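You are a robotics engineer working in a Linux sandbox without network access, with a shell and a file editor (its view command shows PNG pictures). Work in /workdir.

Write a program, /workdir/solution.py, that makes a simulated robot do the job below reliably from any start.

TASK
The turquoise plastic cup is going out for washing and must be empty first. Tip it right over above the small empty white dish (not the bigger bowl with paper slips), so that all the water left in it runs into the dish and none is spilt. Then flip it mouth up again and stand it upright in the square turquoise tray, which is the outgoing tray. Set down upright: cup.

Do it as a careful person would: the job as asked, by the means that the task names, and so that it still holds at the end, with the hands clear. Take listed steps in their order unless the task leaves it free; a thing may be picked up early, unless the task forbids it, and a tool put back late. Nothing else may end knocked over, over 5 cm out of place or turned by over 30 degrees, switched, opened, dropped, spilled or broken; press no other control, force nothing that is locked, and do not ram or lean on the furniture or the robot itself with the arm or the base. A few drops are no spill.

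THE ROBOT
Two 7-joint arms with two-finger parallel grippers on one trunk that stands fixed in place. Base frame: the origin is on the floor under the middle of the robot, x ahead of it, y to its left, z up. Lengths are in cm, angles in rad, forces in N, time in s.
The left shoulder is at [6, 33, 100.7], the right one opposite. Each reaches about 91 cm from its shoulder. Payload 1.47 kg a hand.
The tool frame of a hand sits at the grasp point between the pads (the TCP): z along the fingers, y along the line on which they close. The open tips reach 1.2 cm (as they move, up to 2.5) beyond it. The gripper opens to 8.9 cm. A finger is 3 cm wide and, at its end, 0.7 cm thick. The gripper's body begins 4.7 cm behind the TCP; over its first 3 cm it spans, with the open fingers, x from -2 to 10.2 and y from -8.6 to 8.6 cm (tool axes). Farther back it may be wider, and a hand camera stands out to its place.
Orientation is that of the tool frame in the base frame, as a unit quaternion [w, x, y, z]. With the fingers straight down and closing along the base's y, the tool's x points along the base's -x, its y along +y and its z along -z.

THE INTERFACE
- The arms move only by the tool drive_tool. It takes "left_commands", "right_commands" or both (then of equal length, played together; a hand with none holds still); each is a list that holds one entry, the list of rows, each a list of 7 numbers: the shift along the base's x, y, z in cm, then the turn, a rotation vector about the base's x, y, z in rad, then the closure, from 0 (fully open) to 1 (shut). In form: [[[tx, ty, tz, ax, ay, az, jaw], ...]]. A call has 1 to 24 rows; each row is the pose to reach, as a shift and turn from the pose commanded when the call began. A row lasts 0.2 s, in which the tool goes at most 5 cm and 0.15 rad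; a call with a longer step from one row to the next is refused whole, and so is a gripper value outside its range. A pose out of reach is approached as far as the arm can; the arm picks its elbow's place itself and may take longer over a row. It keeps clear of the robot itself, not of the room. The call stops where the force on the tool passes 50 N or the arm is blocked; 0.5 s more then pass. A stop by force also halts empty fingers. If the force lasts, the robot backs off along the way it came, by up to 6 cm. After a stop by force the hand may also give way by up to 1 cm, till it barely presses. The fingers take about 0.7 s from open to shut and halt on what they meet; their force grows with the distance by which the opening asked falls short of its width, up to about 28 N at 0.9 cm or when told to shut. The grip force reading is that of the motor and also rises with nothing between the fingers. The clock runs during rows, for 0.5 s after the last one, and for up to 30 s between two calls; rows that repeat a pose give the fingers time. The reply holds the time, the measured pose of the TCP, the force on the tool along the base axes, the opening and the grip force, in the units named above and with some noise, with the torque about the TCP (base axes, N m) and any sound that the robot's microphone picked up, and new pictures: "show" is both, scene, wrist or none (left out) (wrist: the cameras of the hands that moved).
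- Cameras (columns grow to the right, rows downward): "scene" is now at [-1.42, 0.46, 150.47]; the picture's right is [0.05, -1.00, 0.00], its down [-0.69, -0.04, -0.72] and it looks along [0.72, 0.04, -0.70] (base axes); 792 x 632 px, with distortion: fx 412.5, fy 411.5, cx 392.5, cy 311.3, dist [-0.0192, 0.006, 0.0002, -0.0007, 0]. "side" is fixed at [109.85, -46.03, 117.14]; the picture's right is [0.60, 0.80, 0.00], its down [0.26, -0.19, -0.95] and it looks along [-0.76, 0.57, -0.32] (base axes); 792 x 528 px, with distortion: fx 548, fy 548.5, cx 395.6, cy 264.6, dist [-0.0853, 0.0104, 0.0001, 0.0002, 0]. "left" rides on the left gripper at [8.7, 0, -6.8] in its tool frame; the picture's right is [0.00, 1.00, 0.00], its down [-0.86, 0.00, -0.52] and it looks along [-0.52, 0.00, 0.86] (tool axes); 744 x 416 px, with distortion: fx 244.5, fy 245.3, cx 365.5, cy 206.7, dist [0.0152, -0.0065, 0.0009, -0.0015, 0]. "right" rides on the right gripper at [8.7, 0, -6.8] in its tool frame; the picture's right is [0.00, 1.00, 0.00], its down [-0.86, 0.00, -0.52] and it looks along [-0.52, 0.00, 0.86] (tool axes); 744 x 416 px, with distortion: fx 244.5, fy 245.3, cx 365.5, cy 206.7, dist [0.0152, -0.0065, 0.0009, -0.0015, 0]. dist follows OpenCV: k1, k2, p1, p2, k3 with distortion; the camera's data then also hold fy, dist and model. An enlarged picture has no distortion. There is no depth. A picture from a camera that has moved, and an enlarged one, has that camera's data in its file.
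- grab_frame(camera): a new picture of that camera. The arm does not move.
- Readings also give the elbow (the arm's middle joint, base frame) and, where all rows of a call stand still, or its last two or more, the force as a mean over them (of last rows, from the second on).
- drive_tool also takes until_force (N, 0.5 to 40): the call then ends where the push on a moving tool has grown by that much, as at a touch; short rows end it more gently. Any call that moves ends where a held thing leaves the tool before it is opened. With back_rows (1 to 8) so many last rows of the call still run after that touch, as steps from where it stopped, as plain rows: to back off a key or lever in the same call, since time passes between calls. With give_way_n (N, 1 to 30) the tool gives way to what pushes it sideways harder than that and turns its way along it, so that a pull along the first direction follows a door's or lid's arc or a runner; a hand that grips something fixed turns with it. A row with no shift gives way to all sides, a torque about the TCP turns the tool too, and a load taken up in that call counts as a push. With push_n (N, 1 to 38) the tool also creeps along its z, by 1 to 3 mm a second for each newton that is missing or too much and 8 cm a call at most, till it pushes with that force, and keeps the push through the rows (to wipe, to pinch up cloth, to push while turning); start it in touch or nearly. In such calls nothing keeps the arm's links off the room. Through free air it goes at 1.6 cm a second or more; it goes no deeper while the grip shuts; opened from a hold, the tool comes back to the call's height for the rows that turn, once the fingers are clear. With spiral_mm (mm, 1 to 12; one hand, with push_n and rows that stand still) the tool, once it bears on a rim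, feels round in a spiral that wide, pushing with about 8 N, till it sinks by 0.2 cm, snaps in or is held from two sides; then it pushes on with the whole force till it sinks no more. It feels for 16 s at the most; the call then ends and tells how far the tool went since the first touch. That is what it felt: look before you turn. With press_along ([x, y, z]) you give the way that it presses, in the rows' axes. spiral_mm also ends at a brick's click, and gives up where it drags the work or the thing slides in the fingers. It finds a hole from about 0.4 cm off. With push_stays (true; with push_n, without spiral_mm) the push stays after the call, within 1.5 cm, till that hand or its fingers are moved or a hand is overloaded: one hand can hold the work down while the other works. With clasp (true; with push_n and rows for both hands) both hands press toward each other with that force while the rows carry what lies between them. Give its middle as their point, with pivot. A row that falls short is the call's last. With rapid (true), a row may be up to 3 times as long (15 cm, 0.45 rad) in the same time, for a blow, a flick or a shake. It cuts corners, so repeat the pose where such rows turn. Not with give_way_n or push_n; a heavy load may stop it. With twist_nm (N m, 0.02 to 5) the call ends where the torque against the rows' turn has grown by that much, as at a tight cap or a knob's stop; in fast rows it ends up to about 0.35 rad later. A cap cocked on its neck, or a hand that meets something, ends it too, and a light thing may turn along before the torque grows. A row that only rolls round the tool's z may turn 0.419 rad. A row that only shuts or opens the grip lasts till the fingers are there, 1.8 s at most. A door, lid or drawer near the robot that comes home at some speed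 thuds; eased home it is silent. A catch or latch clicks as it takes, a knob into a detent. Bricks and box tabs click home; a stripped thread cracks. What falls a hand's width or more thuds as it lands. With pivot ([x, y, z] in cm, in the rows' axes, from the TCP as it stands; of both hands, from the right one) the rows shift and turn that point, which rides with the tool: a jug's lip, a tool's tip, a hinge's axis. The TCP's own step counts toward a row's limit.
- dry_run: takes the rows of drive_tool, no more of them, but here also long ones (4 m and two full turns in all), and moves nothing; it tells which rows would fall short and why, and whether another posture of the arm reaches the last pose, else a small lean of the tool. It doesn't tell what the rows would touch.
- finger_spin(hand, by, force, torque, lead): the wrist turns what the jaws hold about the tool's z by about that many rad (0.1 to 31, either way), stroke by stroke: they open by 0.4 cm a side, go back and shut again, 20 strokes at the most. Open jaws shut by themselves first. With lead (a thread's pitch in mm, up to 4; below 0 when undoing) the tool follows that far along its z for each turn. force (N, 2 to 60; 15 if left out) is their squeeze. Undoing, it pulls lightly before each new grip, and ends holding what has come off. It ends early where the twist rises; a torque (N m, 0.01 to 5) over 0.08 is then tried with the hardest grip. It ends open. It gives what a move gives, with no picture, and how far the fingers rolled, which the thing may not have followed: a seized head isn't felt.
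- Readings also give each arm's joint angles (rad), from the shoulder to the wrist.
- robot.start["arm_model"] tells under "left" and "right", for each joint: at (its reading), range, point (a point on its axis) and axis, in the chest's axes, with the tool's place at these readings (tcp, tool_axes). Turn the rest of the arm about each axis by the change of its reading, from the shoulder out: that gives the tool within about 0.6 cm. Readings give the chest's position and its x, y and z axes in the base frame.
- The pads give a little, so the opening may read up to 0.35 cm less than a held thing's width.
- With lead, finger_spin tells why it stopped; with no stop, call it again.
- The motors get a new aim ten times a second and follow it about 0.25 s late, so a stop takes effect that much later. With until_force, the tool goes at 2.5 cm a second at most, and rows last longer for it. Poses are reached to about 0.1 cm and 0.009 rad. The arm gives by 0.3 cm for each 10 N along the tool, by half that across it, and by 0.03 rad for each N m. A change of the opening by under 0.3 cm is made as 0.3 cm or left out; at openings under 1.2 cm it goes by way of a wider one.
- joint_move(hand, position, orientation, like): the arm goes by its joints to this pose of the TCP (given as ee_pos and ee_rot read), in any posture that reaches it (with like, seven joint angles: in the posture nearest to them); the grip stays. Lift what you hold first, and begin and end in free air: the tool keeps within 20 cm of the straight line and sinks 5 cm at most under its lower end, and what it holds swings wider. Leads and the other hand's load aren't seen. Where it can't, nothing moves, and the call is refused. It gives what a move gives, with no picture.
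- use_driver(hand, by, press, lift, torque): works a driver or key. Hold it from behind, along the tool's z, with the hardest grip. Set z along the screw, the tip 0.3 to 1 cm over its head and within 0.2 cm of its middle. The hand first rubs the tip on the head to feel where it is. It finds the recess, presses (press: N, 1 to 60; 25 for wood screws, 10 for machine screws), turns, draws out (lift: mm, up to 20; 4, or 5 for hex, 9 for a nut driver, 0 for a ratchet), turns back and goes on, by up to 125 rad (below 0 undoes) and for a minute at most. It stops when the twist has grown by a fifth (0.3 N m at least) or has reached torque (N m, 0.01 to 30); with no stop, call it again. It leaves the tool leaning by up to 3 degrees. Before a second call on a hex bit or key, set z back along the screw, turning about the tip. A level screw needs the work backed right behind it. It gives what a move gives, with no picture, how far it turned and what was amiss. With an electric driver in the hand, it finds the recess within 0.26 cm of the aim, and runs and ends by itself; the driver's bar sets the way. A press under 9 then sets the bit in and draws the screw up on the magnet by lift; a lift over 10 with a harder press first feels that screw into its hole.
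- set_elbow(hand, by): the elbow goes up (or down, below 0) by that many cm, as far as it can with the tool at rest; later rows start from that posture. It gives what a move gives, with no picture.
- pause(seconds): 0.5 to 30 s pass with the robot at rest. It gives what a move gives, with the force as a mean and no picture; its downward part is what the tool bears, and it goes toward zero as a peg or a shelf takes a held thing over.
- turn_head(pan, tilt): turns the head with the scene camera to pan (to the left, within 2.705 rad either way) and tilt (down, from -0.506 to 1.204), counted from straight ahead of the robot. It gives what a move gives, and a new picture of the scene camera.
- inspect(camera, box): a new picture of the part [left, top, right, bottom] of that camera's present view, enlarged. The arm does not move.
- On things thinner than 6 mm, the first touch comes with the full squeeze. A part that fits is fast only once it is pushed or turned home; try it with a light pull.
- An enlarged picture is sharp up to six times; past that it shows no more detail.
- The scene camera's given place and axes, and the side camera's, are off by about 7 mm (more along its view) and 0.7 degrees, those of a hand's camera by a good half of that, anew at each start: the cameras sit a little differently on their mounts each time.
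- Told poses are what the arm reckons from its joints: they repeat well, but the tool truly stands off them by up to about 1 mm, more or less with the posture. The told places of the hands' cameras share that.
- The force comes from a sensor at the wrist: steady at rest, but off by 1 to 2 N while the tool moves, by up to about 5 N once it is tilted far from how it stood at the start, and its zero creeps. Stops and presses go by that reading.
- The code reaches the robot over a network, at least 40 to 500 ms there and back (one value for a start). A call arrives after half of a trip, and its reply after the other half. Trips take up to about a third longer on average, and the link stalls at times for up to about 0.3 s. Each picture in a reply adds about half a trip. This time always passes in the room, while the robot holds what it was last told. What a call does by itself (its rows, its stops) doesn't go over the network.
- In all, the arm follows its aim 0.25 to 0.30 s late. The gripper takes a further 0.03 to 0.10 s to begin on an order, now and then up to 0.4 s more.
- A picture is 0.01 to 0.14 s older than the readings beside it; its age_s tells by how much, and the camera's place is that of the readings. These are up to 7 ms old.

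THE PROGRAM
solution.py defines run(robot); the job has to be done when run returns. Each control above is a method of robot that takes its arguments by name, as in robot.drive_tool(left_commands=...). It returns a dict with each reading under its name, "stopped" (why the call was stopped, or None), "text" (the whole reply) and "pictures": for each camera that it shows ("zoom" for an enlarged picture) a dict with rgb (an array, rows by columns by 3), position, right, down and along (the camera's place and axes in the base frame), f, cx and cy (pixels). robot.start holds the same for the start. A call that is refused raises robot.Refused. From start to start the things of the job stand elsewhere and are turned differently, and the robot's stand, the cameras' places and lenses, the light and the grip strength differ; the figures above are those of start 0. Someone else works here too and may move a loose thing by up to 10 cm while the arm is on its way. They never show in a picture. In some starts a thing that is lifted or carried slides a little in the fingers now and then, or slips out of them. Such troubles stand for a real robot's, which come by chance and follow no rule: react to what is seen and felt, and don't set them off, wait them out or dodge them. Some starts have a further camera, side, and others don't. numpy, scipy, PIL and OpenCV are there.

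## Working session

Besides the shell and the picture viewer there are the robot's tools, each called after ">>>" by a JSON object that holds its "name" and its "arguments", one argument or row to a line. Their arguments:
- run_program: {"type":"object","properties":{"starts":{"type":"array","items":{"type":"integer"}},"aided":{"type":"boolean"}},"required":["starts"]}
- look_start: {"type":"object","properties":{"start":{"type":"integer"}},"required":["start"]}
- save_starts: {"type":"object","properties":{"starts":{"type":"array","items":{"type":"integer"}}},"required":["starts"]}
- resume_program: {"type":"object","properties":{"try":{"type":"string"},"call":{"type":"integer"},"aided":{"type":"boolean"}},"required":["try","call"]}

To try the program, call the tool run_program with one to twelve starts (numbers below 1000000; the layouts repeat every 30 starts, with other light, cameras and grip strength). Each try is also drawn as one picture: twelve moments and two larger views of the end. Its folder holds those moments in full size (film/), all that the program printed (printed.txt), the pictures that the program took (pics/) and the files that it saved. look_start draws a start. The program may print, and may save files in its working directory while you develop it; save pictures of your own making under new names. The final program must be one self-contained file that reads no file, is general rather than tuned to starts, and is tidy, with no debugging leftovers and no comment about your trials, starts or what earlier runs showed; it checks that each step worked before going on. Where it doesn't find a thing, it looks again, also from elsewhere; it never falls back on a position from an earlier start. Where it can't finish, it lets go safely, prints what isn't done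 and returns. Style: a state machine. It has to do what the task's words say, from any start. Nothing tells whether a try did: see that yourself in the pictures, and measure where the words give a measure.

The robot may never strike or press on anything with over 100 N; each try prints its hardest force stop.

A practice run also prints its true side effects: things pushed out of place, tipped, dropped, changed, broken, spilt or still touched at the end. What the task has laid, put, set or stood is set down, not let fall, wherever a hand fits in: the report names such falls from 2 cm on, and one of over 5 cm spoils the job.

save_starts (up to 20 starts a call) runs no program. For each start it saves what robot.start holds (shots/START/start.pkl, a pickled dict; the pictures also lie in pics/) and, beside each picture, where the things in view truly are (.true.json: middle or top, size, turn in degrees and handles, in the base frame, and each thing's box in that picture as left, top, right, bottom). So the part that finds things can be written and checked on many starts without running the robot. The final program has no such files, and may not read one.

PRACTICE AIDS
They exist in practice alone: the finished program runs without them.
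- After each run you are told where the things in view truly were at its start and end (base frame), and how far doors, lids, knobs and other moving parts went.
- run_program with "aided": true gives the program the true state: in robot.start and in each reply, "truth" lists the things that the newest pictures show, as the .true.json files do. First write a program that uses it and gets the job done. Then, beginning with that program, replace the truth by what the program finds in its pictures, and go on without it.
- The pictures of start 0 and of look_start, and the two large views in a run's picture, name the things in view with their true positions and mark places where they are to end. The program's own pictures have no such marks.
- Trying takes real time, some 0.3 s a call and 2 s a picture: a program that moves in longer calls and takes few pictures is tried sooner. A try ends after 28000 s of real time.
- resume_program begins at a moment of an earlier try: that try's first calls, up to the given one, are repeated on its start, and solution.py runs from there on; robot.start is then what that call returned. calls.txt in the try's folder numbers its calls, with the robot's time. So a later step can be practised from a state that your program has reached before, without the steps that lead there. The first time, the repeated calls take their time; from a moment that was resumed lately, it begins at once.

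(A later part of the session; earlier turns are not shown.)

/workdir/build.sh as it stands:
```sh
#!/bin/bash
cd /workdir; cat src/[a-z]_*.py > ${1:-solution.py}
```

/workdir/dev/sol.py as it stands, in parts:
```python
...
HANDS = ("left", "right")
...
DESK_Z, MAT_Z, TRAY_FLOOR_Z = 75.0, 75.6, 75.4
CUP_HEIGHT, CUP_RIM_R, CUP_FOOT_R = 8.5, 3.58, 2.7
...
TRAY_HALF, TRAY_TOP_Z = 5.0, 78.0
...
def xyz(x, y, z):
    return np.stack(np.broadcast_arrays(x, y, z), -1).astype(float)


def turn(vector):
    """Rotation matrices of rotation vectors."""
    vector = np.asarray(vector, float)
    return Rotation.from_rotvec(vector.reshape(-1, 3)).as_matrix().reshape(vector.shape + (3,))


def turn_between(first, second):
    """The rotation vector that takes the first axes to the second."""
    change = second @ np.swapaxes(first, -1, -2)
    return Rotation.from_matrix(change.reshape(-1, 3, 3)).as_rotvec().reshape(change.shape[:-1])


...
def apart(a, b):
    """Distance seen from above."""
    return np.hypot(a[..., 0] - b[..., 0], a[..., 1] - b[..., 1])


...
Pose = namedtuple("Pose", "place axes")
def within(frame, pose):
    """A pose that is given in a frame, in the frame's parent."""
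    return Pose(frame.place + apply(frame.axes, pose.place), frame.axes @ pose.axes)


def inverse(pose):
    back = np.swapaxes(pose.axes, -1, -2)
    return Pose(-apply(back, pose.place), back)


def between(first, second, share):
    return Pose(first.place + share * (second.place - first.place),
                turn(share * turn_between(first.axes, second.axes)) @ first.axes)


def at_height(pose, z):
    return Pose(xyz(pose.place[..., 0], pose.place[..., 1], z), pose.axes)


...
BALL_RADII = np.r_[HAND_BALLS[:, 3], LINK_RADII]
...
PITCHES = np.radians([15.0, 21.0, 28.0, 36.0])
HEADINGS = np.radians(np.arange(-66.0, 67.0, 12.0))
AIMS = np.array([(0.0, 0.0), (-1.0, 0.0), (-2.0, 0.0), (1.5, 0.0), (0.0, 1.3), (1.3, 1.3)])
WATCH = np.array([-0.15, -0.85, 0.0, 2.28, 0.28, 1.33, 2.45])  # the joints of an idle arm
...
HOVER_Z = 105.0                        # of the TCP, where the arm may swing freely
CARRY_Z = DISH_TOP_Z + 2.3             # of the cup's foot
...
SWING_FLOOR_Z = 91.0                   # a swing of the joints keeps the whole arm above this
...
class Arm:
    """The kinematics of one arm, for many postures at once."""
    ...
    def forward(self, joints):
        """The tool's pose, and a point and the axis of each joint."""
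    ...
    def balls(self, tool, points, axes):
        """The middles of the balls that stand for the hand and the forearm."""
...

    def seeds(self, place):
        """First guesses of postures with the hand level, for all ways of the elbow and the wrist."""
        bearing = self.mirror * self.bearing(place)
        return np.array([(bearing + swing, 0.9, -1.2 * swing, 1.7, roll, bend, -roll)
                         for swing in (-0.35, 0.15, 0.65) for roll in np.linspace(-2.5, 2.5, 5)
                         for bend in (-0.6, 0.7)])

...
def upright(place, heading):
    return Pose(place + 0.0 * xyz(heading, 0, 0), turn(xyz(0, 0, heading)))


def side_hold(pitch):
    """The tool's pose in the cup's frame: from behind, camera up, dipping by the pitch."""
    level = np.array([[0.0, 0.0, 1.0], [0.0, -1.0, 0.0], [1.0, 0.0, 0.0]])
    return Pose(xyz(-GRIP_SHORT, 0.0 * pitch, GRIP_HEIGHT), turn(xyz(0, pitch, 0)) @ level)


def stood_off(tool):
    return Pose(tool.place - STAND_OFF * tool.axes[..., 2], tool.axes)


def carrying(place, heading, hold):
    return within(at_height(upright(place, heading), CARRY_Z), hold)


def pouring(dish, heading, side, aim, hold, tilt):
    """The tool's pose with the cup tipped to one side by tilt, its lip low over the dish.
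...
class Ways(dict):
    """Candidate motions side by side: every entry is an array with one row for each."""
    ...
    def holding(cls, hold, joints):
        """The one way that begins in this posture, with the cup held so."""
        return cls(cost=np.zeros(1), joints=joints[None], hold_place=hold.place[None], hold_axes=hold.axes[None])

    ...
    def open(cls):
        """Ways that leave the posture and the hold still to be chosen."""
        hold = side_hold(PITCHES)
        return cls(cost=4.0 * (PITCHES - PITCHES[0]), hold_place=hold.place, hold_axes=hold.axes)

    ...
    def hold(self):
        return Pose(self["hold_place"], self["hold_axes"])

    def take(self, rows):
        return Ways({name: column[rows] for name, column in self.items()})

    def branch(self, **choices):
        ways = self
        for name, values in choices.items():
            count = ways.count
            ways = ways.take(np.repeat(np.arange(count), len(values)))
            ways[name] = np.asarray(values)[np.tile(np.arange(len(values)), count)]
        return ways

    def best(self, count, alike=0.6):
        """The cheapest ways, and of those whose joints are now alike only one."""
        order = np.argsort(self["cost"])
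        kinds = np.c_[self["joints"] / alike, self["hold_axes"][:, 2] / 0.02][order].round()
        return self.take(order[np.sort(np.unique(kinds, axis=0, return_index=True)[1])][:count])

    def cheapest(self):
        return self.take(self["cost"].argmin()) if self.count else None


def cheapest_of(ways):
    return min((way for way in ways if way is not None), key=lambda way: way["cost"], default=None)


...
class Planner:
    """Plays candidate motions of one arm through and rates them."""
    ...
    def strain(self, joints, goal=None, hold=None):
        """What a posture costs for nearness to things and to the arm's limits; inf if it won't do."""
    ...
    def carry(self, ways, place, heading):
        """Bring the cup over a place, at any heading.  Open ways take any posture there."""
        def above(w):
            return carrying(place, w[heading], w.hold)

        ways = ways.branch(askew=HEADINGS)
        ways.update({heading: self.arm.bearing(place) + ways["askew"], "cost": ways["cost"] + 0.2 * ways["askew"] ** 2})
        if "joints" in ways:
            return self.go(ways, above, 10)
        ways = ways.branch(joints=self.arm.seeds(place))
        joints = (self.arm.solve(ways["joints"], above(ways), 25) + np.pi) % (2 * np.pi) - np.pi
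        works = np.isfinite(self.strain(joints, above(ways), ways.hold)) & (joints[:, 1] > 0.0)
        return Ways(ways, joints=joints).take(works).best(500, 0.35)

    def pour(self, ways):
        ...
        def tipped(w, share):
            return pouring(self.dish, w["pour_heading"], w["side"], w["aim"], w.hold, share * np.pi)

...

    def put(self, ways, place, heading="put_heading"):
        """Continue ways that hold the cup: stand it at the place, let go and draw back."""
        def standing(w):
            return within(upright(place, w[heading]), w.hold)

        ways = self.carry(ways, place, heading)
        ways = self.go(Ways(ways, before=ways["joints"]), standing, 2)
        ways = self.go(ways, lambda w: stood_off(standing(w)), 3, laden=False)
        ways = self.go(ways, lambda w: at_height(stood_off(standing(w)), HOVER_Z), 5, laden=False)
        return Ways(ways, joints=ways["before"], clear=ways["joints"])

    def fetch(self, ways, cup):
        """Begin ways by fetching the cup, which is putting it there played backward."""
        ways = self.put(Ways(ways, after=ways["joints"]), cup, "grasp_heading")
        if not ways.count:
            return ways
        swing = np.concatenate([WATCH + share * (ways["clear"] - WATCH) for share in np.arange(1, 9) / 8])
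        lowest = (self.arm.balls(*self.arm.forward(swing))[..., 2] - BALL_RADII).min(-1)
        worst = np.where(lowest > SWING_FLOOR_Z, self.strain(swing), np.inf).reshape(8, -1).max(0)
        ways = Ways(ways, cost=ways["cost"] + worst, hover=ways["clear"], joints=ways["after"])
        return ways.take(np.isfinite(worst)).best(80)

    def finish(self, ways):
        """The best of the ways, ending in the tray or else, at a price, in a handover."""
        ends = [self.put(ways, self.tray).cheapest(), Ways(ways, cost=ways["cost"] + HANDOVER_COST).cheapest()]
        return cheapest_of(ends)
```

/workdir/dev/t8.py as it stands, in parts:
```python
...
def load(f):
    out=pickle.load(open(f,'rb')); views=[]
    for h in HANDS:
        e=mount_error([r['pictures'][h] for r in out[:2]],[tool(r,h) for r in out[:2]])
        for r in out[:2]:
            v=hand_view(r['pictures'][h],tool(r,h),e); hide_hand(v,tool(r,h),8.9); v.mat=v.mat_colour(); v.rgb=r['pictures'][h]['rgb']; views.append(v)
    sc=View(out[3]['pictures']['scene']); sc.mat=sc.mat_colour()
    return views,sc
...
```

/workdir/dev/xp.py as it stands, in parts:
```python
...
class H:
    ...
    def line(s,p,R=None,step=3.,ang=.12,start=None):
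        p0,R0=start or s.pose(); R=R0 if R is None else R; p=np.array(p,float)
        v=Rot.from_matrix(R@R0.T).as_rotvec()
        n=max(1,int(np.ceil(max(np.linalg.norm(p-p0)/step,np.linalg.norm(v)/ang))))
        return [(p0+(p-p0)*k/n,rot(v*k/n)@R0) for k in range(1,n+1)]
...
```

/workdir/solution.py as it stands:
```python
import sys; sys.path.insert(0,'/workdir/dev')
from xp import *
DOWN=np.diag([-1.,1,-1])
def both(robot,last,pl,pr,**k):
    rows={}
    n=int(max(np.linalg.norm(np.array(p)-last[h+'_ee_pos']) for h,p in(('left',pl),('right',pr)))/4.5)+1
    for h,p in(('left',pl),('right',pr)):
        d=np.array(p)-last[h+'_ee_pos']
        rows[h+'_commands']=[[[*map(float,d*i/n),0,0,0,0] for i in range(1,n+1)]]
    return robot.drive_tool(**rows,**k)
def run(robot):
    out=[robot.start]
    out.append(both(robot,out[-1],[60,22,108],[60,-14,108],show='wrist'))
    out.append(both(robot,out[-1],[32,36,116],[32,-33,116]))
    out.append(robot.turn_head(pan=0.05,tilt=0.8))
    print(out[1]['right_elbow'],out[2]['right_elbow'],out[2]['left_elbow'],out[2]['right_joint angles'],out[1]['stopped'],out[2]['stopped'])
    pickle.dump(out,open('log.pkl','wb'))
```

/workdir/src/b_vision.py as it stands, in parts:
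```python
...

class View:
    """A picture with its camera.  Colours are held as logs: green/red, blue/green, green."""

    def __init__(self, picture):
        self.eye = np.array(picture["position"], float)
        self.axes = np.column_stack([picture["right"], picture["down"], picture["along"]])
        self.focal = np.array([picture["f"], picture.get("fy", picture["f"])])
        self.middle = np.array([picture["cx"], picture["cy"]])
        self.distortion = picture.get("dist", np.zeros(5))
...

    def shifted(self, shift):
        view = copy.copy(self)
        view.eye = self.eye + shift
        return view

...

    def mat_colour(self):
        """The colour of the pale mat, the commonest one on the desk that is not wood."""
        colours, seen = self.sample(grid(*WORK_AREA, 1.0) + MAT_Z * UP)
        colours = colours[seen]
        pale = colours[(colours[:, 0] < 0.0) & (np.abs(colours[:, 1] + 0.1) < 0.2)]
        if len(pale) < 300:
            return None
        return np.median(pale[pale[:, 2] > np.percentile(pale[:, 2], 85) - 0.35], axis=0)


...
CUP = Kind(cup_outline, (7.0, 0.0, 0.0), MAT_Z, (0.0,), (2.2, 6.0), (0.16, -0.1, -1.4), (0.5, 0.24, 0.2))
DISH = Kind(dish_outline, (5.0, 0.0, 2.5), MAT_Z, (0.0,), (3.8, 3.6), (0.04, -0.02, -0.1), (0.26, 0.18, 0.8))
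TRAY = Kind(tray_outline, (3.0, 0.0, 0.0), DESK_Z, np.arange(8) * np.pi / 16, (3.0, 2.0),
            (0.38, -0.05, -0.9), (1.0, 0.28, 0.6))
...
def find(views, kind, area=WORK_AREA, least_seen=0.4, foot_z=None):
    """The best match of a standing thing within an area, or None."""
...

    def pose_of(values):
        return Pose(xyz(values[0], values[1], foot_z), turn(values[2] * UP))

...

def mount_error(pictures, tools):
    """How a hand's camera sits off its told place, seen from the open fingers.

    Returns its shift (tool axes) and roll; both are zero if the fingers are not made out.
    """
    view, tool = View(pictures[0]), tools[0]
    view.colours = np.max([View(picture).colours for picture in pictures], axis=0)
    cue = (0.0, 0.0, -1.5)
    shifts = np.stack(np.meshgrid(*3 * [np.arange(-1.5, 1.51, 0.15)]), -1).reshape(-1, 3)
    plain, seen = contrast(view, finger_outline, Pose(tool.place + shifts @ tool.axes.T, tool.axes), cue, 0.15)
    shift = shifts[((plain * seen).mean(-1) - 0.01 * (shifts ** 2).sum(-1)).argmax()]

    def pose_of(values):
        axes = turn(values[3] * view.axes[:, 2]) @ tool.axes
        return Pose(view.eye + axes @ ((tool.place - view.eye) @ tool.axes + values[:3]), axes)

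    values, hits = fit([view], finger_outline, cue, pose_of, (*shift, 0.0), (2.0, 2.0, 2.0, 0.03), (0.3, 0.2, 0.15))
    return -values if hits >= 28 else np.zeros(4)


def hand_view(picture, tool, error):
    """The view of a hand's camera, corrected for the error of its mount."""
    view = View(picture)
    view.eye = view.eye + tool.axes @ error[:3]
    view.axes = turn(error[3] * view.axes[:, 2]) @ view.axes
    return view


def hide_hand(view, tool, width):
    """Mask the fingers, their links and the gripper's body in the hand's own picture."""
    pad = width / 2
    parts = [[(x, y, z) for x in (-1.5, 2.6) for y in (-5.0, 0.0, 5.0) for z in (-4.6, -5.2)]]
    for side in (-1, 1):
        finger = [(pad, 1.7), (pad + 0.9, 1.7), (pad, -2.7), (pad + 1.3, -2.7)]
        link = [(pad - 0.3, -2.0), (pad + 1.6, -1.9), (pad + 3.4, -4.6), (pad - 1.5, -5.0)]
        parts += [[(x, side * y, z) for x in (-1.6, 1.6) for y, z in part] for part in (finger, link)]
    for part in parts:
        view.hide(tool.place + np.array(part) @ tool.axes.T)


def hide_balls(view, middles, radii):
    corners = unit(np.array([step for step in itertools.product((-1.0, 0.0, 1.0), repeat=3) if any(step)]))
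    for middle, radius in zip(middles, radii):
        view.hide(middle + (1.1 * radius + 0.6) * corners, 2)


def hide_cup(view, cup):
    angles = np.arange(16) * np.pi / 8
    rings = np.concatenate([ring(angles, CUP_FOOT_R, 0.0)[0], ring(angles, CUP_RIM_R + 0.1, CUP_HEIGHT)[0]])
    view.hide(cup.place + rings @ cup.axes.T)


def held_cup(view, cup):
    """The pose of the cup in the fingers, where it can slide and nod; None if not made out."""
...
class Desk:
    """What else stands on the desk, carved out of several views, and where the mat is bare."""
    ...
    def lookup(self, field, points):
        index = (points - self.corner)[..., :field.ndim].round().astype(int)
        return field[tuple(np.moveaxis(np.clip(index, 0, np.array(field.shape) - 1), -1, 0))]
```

```bash
cd /workdir && cat > src/d_rig.py <<'E'

# --------------------------------------------------------------------------- moving

ROW_CM, ROW_RAD, MOST_ROWS = 4.6, 0.13, 23
OPEN, SHUT = 0.0, 1.0


class Setback(Exception):
    """A step did not go as it should."""


def row_lengths(first, second):
    """How many rows the step from one pose to another needs."""
    return max(np.linalg.norm(second.place - first.place) / ROW_CM,
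               np.linalg.norm(turn_between(first.axes, second.axes)) / ROW_RAD)


def eased(first, second, count):
    """Poses of a straight move that begins and ends gently."""
    return [between(first, second, share * share * (3 - 2 * share)) for share in np.arange(1, count + 1) / count]


class Readings(dict):
    """What the robot told at one moment."""

    def tool(self, hand):
        w, x, y, z = self[f"{hand}_ee_rot"]
        return Pose(np.array(self[f"{hand}_ee_pos"], float), Rotation.from_quat([x, y, z, w]).as_matrix())

    def joints(self, hand):
        return np.array(self[f"{hand}_joint angles"], float)

    def width(self, hand):
        return self[f"{hand}_gripper_width"]


class Rig:
    """The robot's controls in terms of poses and views."""

    def __init__(self, robot):
        self.robot = robot
        self.now = Readings(robot.start)
        self.arms = {hand: Arm(robot.start, hand) for hand in HANDS}
        self.closures = dict.fromkeys(HANDS, OPEN)
        self.mounts = {}
        self.mat_colours = {}

    def call(self, control, **arguments):
        """Run a control.  Returns why it stopped early, if it did."""
        try:
            reply = getattr(self.robot, control)(**arguments)
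        except self.robot.Refused as refusal:
            raise Setback(f"{control} was refused: {refusal}") from refusal
        self.now = Readings({**self.now, **reply})
        return reply.get("stopped")

    def drive(self, hand, poses, **options):
        here = self.now.tool(hand)
        rows = [np.r_[pose.place - here.place, turn_between(here.axes, pose.axes), self.closures[hand]].tolist()
                for pose in poses]
        return self.call("drive_tool", **{f"{hand}_commands": [rows]}, **options)

    def follow(self, hand, poses):
        """Go through the poses, a row or more for each, and check that the hand kept to them."""
        rows, last = [], self.now.tool(hand)
        for pose in poses:
            count = int(row_lengths(last, pose)) + 1
            rows += [between(last, pose, (k + 1) / count) for k in range(count)]
            last = pose
        for first in range(0, len(rows), MOST_ROWS):
            part = rows[first:first + MOST_ROWS]
            stopped, here = self.drive(hand, part), self.now.tool(hand)
            if stopped:
                raise Setback(stopped)
            if np.linalg.norm(here.place - part[-1].place) > 1.0 or row_lengths(here, part[-1]) > 0.8:
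                raise Setback(f"the {hand} hand fell short of its pose")

    def move(self, hand, goal, speed=0.9):
        """Go straight to a pose, at no more than this share of the top speed."""
        here = self.now.tool(hand)
        count = 1.5 * row_lengths(here, goal) / speed + 1
        legs = int(np.ceil(count / MOST_ROWS))
        for leg in range(legs):
            ends = between(here, goal, leg / legs), between(here, goal, (leg + 1) / legs)
            self.follow(hand, eased(*ends, int(np.ceil(count / legs))))

    def swing(self, hand, joints):
        """Go to a posture by the joints, in legs short enough to keep to their straight line."""
        first = self.now.joints(hand)
        if np.abs(joints - first).max() < 0.05:
            return
        legs = int(np.abs(joints - first)[:6].max() / 1.5) + 1
        for like in np.linspace(first, joints, legs + 1)[1:]:
            pose = self.arms[hand].forward(like[None])[0]
            x, y, z, w = Rotation.from_matrix(pose.axes[0]).as_quat().tolist()
            stopped = self.call("joint_move", hand=hand, position=pose.place[0].tolist(),
                                orientation=[w, x, y, z], like=like.tolist())
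            if stopped:
                raise Setback(stopped)

    def grip(self, hand, closure):
        self.closures[hand] = closure
        self.drive(hand, 3 * [self.now.tool(hand)])

    def snap(self, camera):
        """The readings with a new picture of the camera."""
        self.call("grab_frame", camera=camera)
        return self.now

    def view(self, camera, moment):
        """The camera's view at a moment, with the robot's own parts left out."""
        view = View(moment["pictures"][camera])
        for hand, arm in self.arms.items():
            if hand == camera:
                view.remount(moment.tool(hand), self.mounts[hand])
                hide_hand(view, moment.tool(hand), moment.width(hand))
            else:
                hide_balls(view, arm.balls_at(moment.joints(hand)), BALL_RADII)
        view.mat = self.mat_colours[camera] = view.mat_colour(self.mat_colours.get(camera, MAT_COLOUR))
        return view
E
cat > src/e_job.py <<'E'

# -------------------------------------------------------------------------- the job

KINDS = {"cup": CUP, "dish": DISH, "tray": TRAY}
FOOT_Z = {"cup": MAT_Z, "dish": MAT_Z, "tray": TRAY_FLOOR_Z}
FOOTPRINT = {"cup": 6.5, "dish": 7.0, "tray": 7.5}

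# Postures that look down on the desk: from above its middle, from nearer, from farther out.
LOOKOUTS = np.array([(0.27, 0.35, 0.0, 1.27, 0.0, 1.52, -2.87),
                     (0.25, -0.2, 0.0, 1.85, 0.0, 1.45, -2.89),
                     (0.25, 0.62, 0.0, 0.88, 0.0, 1.55, -2.89)])
TILTS = np.radians(np.r_[np.arange(4.0, 28.0, 4.0), np.arange(28.0, 124.0, 2.5), np.linspace(126.0, 180.0, 11)])
GRIP_WIDTHS = (5.6, 7.5)   # what the fingers read on the cup
DRAIN_S = 3.0
TOUCH_N = 4.0
MOST_VISITS = 12           # of any one state, before the job is given up


def other(hand):
    return HANDS[1 - HANDS.index(hand)]


def around(place, reach):
    return [(middle - reach, middle + reach) for middle in place[:2]]


class Job:
    """The state machine.  Each state is a method that returns the next state, or None at the end."""

    def __init__(self, robot):
        self.rig = Rig(robot)
        self.places = {}      # where the things were last seen
        self.biases = {}      # what a camera at rest misjudges a thing's place by
        self.desk = None
        self.hand = None      # the one at work; the other watches
        self.way = None       # its plan
        self.hold = None      # its tool's pose in the cup's frame, while it has the cup
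        self.target = None    # where it is to stand the cup
        self.emptied = self.delivered = False

    def run(self):
        state, visits = self.survey, Counter()
        while state is not None:
            visits[state] += 1
            if visits[state] > MOST_VISITS:
                state = self.give_up
            try:
                state = state()
            except Setback as setback:
                print(f"{state.__name__}: {setback}")
                state = self.recover

    # ---- what the states share

    @property
    def tool(self):
        return self.rig.now.tool(self.hand)

    @property
    def held(self):
        """The pose of the cup in the hand."""
        return within(self.tool, inverse(self.hold))

    def has_cup(self):
        return self.rig.closures[self.hand] == SHUT and GRIP_WIDTHS[0] < self.rig.now.width(self.hand) < GRIP_WIDTHS[1]

    def planner(self, hand):
        return Planner(self.rig.arms[hand], self.desk, self.places["dish"], self.places["tray"],
                       self.rig.arms[other(hand)].balls_at(WATCH))

    def look(self, camera):
        """A new view.  The working hand's tells, too, how the cup now sits in its fingers."""
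        view = self.rig.view(camera, self.rig.snap(camera))
        if self.hold is not None:
            if not self.has_cup():
                raise Setback("the cup has left the fingers")
            cup = held_cup(view, self.held) if camera == self.hand else None
            if cup is not None:
                self.hold = within(inverse(cup), self.tool)
            hide_cup(view, self.held)
        return view

    def locate(self, *names):
        """Find things anew, with more cameras where one is not enough.

        Returns for each how far it is from where it was, or None if no camera shows it.
        """
        views, moves = {}, dict.fromkeys(names)
        for camera in (self.hand, other(self.hand), "scene"):
            views[camera] = self.look(camera)
            for name in [name for name in names if moves[name] is None]:
                usable = [view if source == self.hand else view.shifted(-self.biases[source, name])
                          for source, view in views.items() if source == self.hand or (source, name) in self.biases]
                found = find(usable, KINDS[name], around(self.places[name], 14.0), least_seen=0.55)
                if found is not None:
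                    moves[name] = apart(found.place, self.places[name])
                    self.places[name] = xyz(*found.place[:2], FOOT_Z[name])
            if None not in moves.values():
                break
        return [moves[name] for name in names]

    def grasp_pose(self):
        return within(upright(self.places["cup"], self.way["grasp_heading"]), self.way.hold)

    def tipped(self, tilt):
        way = self.way
        return pouring(self.places["dish"], way["pour_heading"], way["side"], way["aim"], self.hold, tilt)

    def tilt(self):
        return np.arccos(np.clip(self.held.axes[2, 2], -1.0, 1.0))

    def heading(self):
        return np.arctan2(self.held.axes[1, 0], self.held.axes[0, 0])

    def speed(self):
        return 0.8 if self.emptied else 0.45

    def park(self, hand):
        tool = self.rig.now.tool(hand)
        if tool.place[2] < HOVER_Z - 1.0:
            self.rig.move(hand, at_height(tool, HOVER_Z))
        self.rig.swing(hand, WATCH)

    def in_tray(self):
        return apart(self.places["cup"], self.places["tray"]) < TRAY_HALF - CUP_FOOT_R + 0.5

    # ---- the states

    def survey(self):
        """Find the three things and what else stands about, from one lookout after another."""
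        rig = self.rig
        moments = {hand: [rig.snap(hand)] for hand in HANDS}
        for lookout in LOOKOUTS:
            views = []
            for hand in HANDS:
                rig.swing(hand, lookout)
            for hand in HANDS:
                moments[hand] = [moments[hand][-1], rig.snap(hand)]
                if hand not in rig.mounts:
                    rig.mounts[hand] = mount_error([moment["pictures"][hand] for moment in moments[hand]],
                                                   moments[hand][0].tool(hand))
                views += [rig.view(hand, moment) for moment in moments[hand]]
            found = {name: find(views, kind) for name, kind in KINDS.items()}
            missing = [name for name in KINDS if found[name] is None]
            if not missing:
                self.places = {name: xyz(*found[name].place[:2], FOOT_Z[name]) for name in KINDS}
                self.desk = Desk(views, [(self.places[name], FOOTPRINT[name]) for name in KINDS])
                return self.take_watch
        print("Not found standing on the desk:", ", ".join(missing))
        return self.give_up

    def take_watch(self):
        """Park both arms, and learn how the things look from there and from the head."""
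        for hand in HANDS:
            self.park(hand)
        if self.emptied and self.in_tray():
            self.delivered = True
            return self.finish
        self.biases = {}
        for camera, most in (("left", 2.5), ("right", 2.5), ("scene", 5.5)):
            view = self.look(camera)
            for name, place in self.places.items():
                found = find([view], KINDS[name], around(place, most + 1.0))
                if found is not None and apart(found.place, place) < most:
                    self.biases[camera, name] = (found.place - place) * (1, 1, 0)
        return self.plan

    def rest_of_job(self, hand):
        """Ways for a hand to go on with the cup, wherever it will have fetched it."""
        planner = self.planner(hand)
        return planner.put(Ways.open(), self.places["tray"]).best(120) if self.emptied else planner.pour(Ways.open())

    def plan(self):
        """Choose the hand, and how it takes the cup so that it can do the rest."""
        ways = {}
        for hand in HANDS:
            planner = self.planner(hand)
            fetched = planner.fetch(self.rest_of_job(hand), self.places["cup"])
            ways[hand] = fetched.cheapest() if self.emptied else planner.finish(fetched)
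        self.way = cheapest_of(ways.values())
        if self.way is None:
            print("Neither hand has a clear way.")
            return self.give_up
        self.hand = next(hand for hand in HANDS if ways[hand] is self.way)
        return self.approach

    def approach(self):
        """Come down behind the cup and put the open fingers round it, looking at every stop."""
        rig, hand = self.rig, self.hand
        rig.swing(hand, self.way["hover"])
        cup, *others = self.locate("cup", "dish", "tray")
        if cup is None:
            raise Setback("the cup is not where it was")
        if max(move or 0.0 for move in (cup, *others)) > 2.0:
            return self.start_over
        rig.move(hand, stood_off(self.grasp_pose()))
        cup, = self.locate("cup")
        if cup is None or cup > 2.0:
            return self.start_over
        rig.move(hand, stood_off(self.grasp_pose()), 0.3)
        rig.move(hand, self.grasp_pose(), 0.35)
        return self.grasp

    def grasp(self):
        rig, hand = self.rig, self.hand
        cup, = self.locate("cup")
        if cup is not None and cup < 1.2:
            rig.move(hand, self.grasp_pose(), 0.2)
            rig.grip(hand, SHUT)
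            if self.has_cup():
                self.hold = self.way.hold
                return self.lift
            rig.grip(hand, OPEN)
        rig.move(hand, stood_off(self.tool), 0.4)
        raise Setback("the cup is not between the fingers")

    def lift(self):
        """Bring the cup upright to the height at which it is carried."""
        self.rig.move(self.hand, carrying(self.held.place, self.heading(), self.hold), 0.25)
        return self.route

    def route(self):
        """With the cup in hand, look at what comes next and plan the way there."""
        self.locate("tray" if self.emptied else "dish")
        if self.tilt() > 0.07 or self.held.place[2] < CARRY_Z - 1.5:
            return self.lift
        planner, ways = self.planner(self.hand), Ways.holding(self.hold, self.rig.now.joints(self.hand))
        if self.emptied:
            self.way, self.target = planner.put(ways, self.places["tray"]).cheapest(), self.places["tray"]
        else:
            self.way = planner.finish(planner.pour(ways))
        if self.way is None:
            return self.hand_over
        return self.carry_to_tray if self.emptied else self.carry_to_dish

    def carry_to_dish(self):
        self.rig.move(self.hand, self.tipped(0.0), self.speed())
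        dish, = self.locate("dish")
        return self.route if (dish or 0.0) > 1.5 else self.pour

    def pour(self):
        """Tip the cup slowly right over, and let it drain."""
        self.rig.follow(self.hand, [self.tipped(tilt) for tilt in np.r_[0.0, TILTS]])
        self.rig.call("pause", seconds=DRAIN_S)
        if not self.has_cup() or self.tilt() < np.radians(165.0):
            raise Setback("the cup did not go right over")
        self.emptied = True
        return self.turn_up

    def turn_up(self):
        """Flip the cup mouth up again, the way it came."""
        tilts = np.linspace(self.tilt(), 0.0, int(self.tilt() / 0.09) + 2)
        self.rig.follow(self.hand, [self.tipped(tilt) for tilt in tilts])
        return self.route

    def carry_to_tray(self):
        self.rig.move(self.hand, carrying(self.target, self.way["put_heading"], self.hold), self.speed())
        tray, = self.locate("tray")
        self.target = self.places["tray"]
        return self.route if (tray or 0.0) > 1.5 else self.set_down

    def hand_over(self):
        """Carry the cup to a bare spot of the mat from which a new hold can do the rest."""
        rests = {hand: self.rest_of_job(hand) for hand in HANDS}
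        for spot in self.free_spots():
            if any(self.planner(hand).fetch(rests[hand], spot).count for hand in HANDS) and self.carry_to(spot):
                return self.set_down
        print("There is no spot on the mat from which the cup can go on.")
        return self.give_up

    def free_spots(self):
        """Bare places on the mat, well apart, the likeliest to suit both hands first."""
        cells = self.desk.cells[::3, ::3].reshape(-1, 3)
        room = np.min([self.desk.lookup(self.desk.mat, cells) - 5.0, self.desk.lookup(self.desk.to_tall, cells) - 12.0,
                       apart(cells, self.places["dish"]) - 13.0, apart(cells, self.places["tray"]) - 14.0], axis=0)
        cells = cells[room > 0.0]
        spots = []
        for cell in cells[np.argsort(apart(cells, xyz(58.0, 0.0, 0.0)))]:
            if all(apart(cell, spot) > 7.0 for spot in spots):
                spots.append(cell)
        return spots[:10]

    def carry_to(self, spot):
        """Bring the cup over a spot, if there is a way."""
        way = self.planner(self.hand).put(Ways.holding(self.hold, self.rig.now.joints(self.hand)), spot).cheapest()
        if way is not None:
            self.way, self.target = way, spot
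            self.rig.move(self.hand, carrying(spot, way["put_heading"], self.hold), self.speed())
            self.look(self.hand)
        return way is not None

    def set_down(self):
        """Lower the cup until it is felt to stand, and not on a rim."""
        rig, hand = self.rig, self.hand
        standing = within(upright(self.target, self.way["put_heading"]), self.hold)
        rig.move(hand, at_height(standing, standing.place[2] + 4.5), 0.3)
        gaps = np.r_[np.arange(4.0, 1.2, -0.5), np.arange(1.2, -1.9, -0.2)]
        touched = rig.drive(hand, [at_height(standing, standing.place[2] + gap) for gap in gaps], until_force=TOUCH_N)
        if not touched or not self.has_cup() or self.tool.place[2] > standing.place[2] + 1.4:
            raise Setback("the cup did not come to stand")
        return self.release

    def release(self):
        """Let go, draw back and rise."""
        self.places["cup"], self.hold = xyz(*self.held.place[:2], MAT_Z), None
        self.rig.grip(self.hand, OPEN)
        self.rig.move(self.hand, stood_off(self.tool), 0.4)
        self.rig.move(self.hand, at_height(self.tool, HOVER_Z))
        return self.check

    def check(self):
        """See that the cup stands where it was put."""
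        cup, tray = self.locate("cup", "tray")
        if cup is None:
            raise Setback("the cup is not seen standing")
        self.delivered = self.emptied and self.in_tray()
        return self.finish if self.delivered else self.start_over

    def start_over(self):
        self.park(self.hand)
        return self.plan

    def recover(self):
        """After a setback, go on with the cup if it is still held, else look for it afresh."""
        if self.hold is not None and self.has_cup():
            return self.turn_up if self.tilt() > 0.5 else self.lift
        self.hold = None
        if self.hand is not None:
            self.rig.grip(self.hand, OPEN)
            self.park(self.hand)
        return self.survey

    def give_up(self):
        """Stand the cup down if it is still held, and get the hands clear."""
        try:
            if self.hold is not None and self.has_cup():
                if self.tilt() > 0.5:
                    self.turn_up()
                self.lift()
                if any(self.carry_to(spot) for spot in self.free_spots()):
                    self.set_down()
                    self.release()
            if self.hold is None:
                for hand in HANDS:
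                    self.park(hand)
        except Setback as setback:
            print(f"give_up: {setback}")
        print("Not done: the cup is not standing in the tray" + ("." if self.emptied else ", and it is not emptied."))

    def finish(self):
        self.park(self.hand)
        print("Done: the cup was emptied into the dish and stands in the tray.")


def run(robot):
    Job(robot).run()
E
python3 - <<'E'
s=open('/workdir/src/b_vision.py').read()
a=s.index('def hand_view('); b=s.index('def hide_hand(')
s=s[:a]+s[b:]
s=s.replace('''    def shifted(self, shift):''','''    def remount(self, tool, error):
        """Correct a hand's camera for the error of its mount."""
        self.eye = self.eye + tool.axes @ error[:3]
        self.axes = turn(error[3] * self.axes[:, 2]) @ self.axes

    def shifted(self, shift):''')
s=s.replace('def mat_colour(self):','def mat_colour(self, otherwise):').replace('''        if len(pale) < 300:
            return None''','''        if len(pale) < 300:
            return otherwise''')
s=s.replace('def mount_error(pictures, tools):','def mount_error(pictures, tool):').replace('view, tool = View(pictures[0]), tools[0]','view = View(pictures[0])')
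s=s.replace('''    def pose_of(values):
        nod = turn(''','''    view = copy.copy(view)
    view.clear = np.ones_like(view.clear)

    def pose_of(values):
        nod = turn(''')
s=s.replace('''class View:''','''MAT_COLOUR = np.array([-0.12, -0.1, 4.95])


class View:''')
open('/workdir/src/b_vision.py','w').write(s)
s=open('/workdir/src/c_plan.py').read()
s=s.replace('''    def seeds(self, place):''','''    def balls_at(self, joints):
        return self.balls(*self.forward(joints[None]))[0]

    def seeds(self, place):''')
s=s.replace('''        ways = ways.branch(askew=HEADINGS)
''','''        ways = ways.branch(askew=np.radians(np.arange(-66.0, 67.0, 4.0 if ways.count == 1 else 12.0)))
''').replace("HEADINGS = np.radians(np.arange(-66.0, 67.0, 12.0))\n","")
a=s.index('        return Ways(ways, joints=ways["before"], clear'); b=s.index('    def finish(')
s=s[:a]+'''        if ways.count:
            swing = np.concatenate([WATCH + share * (ways["joints"] - WATCH) for share in np.arange(1, 8) / 8])
            lowest = (self.arm.balls(*self.arm.forward(swing))[..., 2] - BALL_RADII).min(-1)
            ways["cost"] = ways["cost"] + np.where(lowest > SWING_FLOOR_Z, self.strain(swing), np.inf).reshape(7, -1).max(0)
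        return Ways(ways, joints=ways["before"], hover=ways["joints"]).take(np.isfinite(ways["cost"]))

    def fetch(self, ways, cup):
        """Begin ways by fetching the cup, which is putting it there played backward."""
        ways = self.put(Ways(ways, after=ways["joints"]), cup, "grasp_heading")
        return Ways(ways, joints=ways["after"], entry=ways["hover"]).best(80)

'''+s[b:]
s=s.replace('''"""Continue ways that hold the cup: stand it at the place, let go and draw back."""''','''"""Continue ways that hold the cup: stand it at the place, let go, draw back and swing home."""''')
open('/workdir/src/c_plan.py','w').write(s)
s=open('/workdir/src/e_job.py').read()
s=s.replace('self.way["hover"]','self.way["entry"]')
open('/workdir/src/e_job.py','w').write(s)
E
cd /workdir; ./build.sh dev/sol.py; cat > dev/t11.py <<'E'
import sys,pickle; sys.path.insert(0,'dev')
from sol import *
np.set_printoptions(precision=2,suppress=True,linewidth=200)
st=pickle.load(open('shots/0/start.pkl','rb'))
a=Arm(st,'right')
for q in list(LOOKOUTS)+[WATCH]:
  t,P,A=a.forward(np.array([q],float)); cam=t.axes[0]@[-.52,0,.86]
  print(q,t.place,'z',t.axes[0,:,2],'y',t.axes[0,:,1],'elbow',P[0,3],'wrist',P[0,5])
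E
python3 dev/t11.py
```

```text
[ 0.27  0.35  0.    1.27  0.    1.52 -2.87] [[ 61.14 -17.77 107.83]] z [ 0.  0. -1.] y [0. 1. 0.] elbow [ 20.44 -29.02 126.44] wrist [ 53.78 -19.81 132.5 ]
[ 0.25 -0.2   0.    1.85  0.    1.45 -2.89] [[ 47.37 -22.46 111.15]] z [ 0.04  0.01 -1.  ] y [0.   1.   0.01] elbow [  5.35 -33.18 130.48] wrist [ 39.03 -24.59 135.49]
[ 0.25  0.62  0.    0.88  0.    1.55 -2.89] [[ 68.73 -17.01 107.78]] z [ 0.09  0.02 -1.  ] y [0.   1.   0.02] elbow [ 26.64 -27.75 121.52] wrist [ 59.22 -19.44 131.67]
[-0.15 -0.85  0.    2.28  0.28  1.33  2.45] [[ 36.97 -31.51 117.25]] z [ 0.4   0.21 -0.89] y [-0.5   0.87 -0.02] elbow [-12.34 -30.24 124.  ] wrist [ 20.12 -35.16 136.48]
```

```bash
cd /workdir && df -h . | tail -1 && cat > dev/wrap.py <<'E'


# ======== development wrapper (not part of the final program)
import pickle as _pk, time as _tm, traceback as _tb
np.set_printoptions(precision=2, suppress=True, linewidth=220)
_LOG = []; _REC = []; _TR = {}
def _l(*a): _LOG.append(" ".join(str(x) for x in a))
_NAMES = {"brush water cup": "cup", "white sorting dish": "dish", "scrap tray": "tray"}
def _truth(reply, tag):
    for t in reply.get("truth") or []:
        n = _NAMES.get(t.get("name"))
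        if n and ("centre" in t or "top" in t):
            p = np.array(t.get("centre") or t["top"], float)
            if n in _TR and n != "cup" and np.linalg.norm(p[:2] - _TR[n][0][:2]) > 0.5: _l("   !! MOVED", n, _TR[n][0], p, tag)
            _TR[n] = (p, t)
_call = Rig.call
def _call2(self, control, **k):
    try: r = _call(self, control, **k)
    except Setback as e: _l("   REFUSED", control, e); raise
    job = self.job; now = self.now
    if control == "grab_frame":
        _truth(now, k["camera"])
        _REC.append(dict(camera=k["camera"], now={a: b for a, b in now.items() if a != "text"}, hold=job.hold and tuple(job.hold), hand=job.hand,
                         places=dict(job.places), mounts=dict(self.mounts), state=job.state_name, truth={n: v[1] for n, v in _TR.items()}))
    else:
        h = k.get("hand") or next((x for x in HANDS if x + "_commands" in k), job.hand)
        _l("     ", control, h, "t", now.get("time_s"), now[h + "_ee_pos"], now.joints(h), "w", now.width(h), now[h + "_finger_force"], "F", now[h + "_contact_force"], r or "",
           *[v for a, v in now.items() if "sound" in a or "heard" in a])
    return r
Rig.call = _call2
def _state(name):
    f = getattr(Job, name)
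    def g(self):
        self.state_name = name; t0 = _tm.process_time(); _l(name.upper())
        try: r = f(self)
        except Setback as e: _l("   SETBACK", e); raise
        if name in ("plan", "route", "hand_over") and self.way is not None:
            w = self.way
            _l("   way", self.hand, "cpu %.1f" % (_tm.process_time() - t0), "cost %.2f" % w["cost"], "pitch %.0f" % np.degrees(np.arcsin(-w["hold_axes"][2, 2])),
               *["%s %.0f" % (k, np.degrees(w[k])) for k in ("grasp_heading", "pour_heading", "put_heading") if k in w], *["%s %s" % (k, w[k]) for k in ("side", "aim", "entry", "before") if k in w])
        if name in ("survey", "take_watch"):
            _l("   places", *["%s %s" % (n, p[:2] if n not in _TR else p[:2] - _TR[n][0][:2]) for n, p in self.places.items()], self.rig.mounts if name == "survey" else {k: v[:2] for k, v in self.biases.items()})
        return r
    g.__name__ = name
    setattr(Job, name, g)
for _n in "survey take_watch plan approach grasp lift route carry_to_dish pour turn_up carry_to_tray hand_over set_down release check start_over recover give_up finish".split():
    _state(_n)
_locate = Job.locate
def _locate2(self, *names, **k):
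    n0 = len(_REC); r = _locate(self, *names, **k)
    _l("   locate", [x["camera"] for x in _REC[n0:]], *["%s moved %s at %s err %s;" % (n, m if m is None else "%.2f" % m, self.places[n][:2], self.places[n][:2] - _TR[n][0][:2] if n in _TR else "") for n, m in zip(names, r)])
    if self.hold is not None:
        c = self.held; mid = c.place + 0.5 * CUP_HEIGHT * c.axes[:, 2]
        _l("   hold", self.hold.place, "pitch %.1f" % np.degrees(np.arcsin(-self.hold.axes[2, 2])), *(("err", mid - _TR["cup"][0], {a: b for a, b in _TR["cup"][1].items() if a not in ("name", "box", "size", "centre")}) if "cup" in _TR else ()))
    return r
Job.locate = _locate2
def run(robot):
    job = Job(robot); job.rig.job = job; job.state_name = ""
    _truth(robot.start, "start")
    try: job.run()
    except Exception: print(_tb.format_exc()[-900:]); _l(_tb.format_exc())
    open("log.txt", "w").write("\n".join(_LOG) + "\n")
    _pk.dump(dict(start={a: b for a, b in robot.start.items() if a != "pictures"}, rec=_REC, desk=job.desk and job.desk.__dict__), open("rec.pkl", "wb"))
E
cat > devbuild.sh <<'E'
#!/bin/bash
cd /workdir; ./build.sh dev/sol.py; cat dev/sol.py dev/wrap.py > solution.py; python3 -m py_compile solution.py
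E
chmod +x devbuild.sh; ./devbuild.sh; python3 -m pyflakes solution.py 2>/dev/null | head
```

```text
/dev/vda        252G  1.9G   80G   3% /
```

>>> {"name": "run_program", "arguments": {
  "starts": [0],
  "aided": true
}}

```text
start 0: the program ran to its end; ended at 414 s after 202 calls; force stops 0; side effects: none; picture: runs/006_start0/film.png
truly, at the start (base frame, cm): brush water cup middle [70.9, 6.9, 79.9], turned -40.0 degrees; white sorting dish middle [52.4, 18.0, 77.4], turned -139.0 degrees; scrap tray top [55.1, -15.8, 75.4], turned -144.0 degrees; scrap tray middle [55.1, -15.8, 76.5], turned -144.0 degrees; purple tasselled tag middle [61.0, 40.5, 83.2], turned -90.0 degrees
truly, at the end (base frame, cm): brush water cup middle [54.6, -15.7, 79.7], turned -64.0 degrees; white sorting dish middle [52.4, 18.0, 77.4], turned -139.0 degrees; scrap tray top [55.1, -15.8, 75.4], turned -144.0 degrees; purple tasselled tag middle [61.0, 40.5, 83.2], turned -90.0 degrees; teal album cover middle [58.0, 44.2, 81.8], turned to -0.0 degrees (shut 0.0, open 150.0); winter mini album middle [61.6, 43.3, 82.1], turned -90.0 degrees; pocket album page middle [61.1, 40.0, 80.7], turned to 0.0 degrees (shut 0.0, open 120.0)
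truly, parts that move: blue album back cover turns from 0 (shut) to 120 (open) degrees: 0 at the start, 0 to 0 on the way, 0 at the end; pale blue album page turns from 0 (shut) to 120 (open) degrees: 0 at the start, 0 to 0 on the way, 0 at the end; silver yarn wrap turns from 0 (shut) to 170 (open) degrees: 0 at the start, 0 to 0 on the way, 0 at the end; pocket album page turns from 0 (shut) to 120 (open) degrees: 0 at the start, 0 to 0 on the way, 0 at the end; thick yarn strands turns from 0 (shut) to 170 (open) degrees: -0 at the start, -0 to -0 on the way, -0 at the end; upper yarn knot turns from 0 (shut) to 190 (open) degrees: 0 at the start, 0 to 0 on the way, 0 at the end; long yarn tassel turns from 0 (shut) to 190 (open) degrees: -0 at the start, -0 to -0 on the way, -0 at the end; teal album cover turns from 0 (shut) to 150 (open) degrees: -0 at the start, -0 to -0 on the way, -0 at the end
Not done: the cup is not standing in the tray.
```

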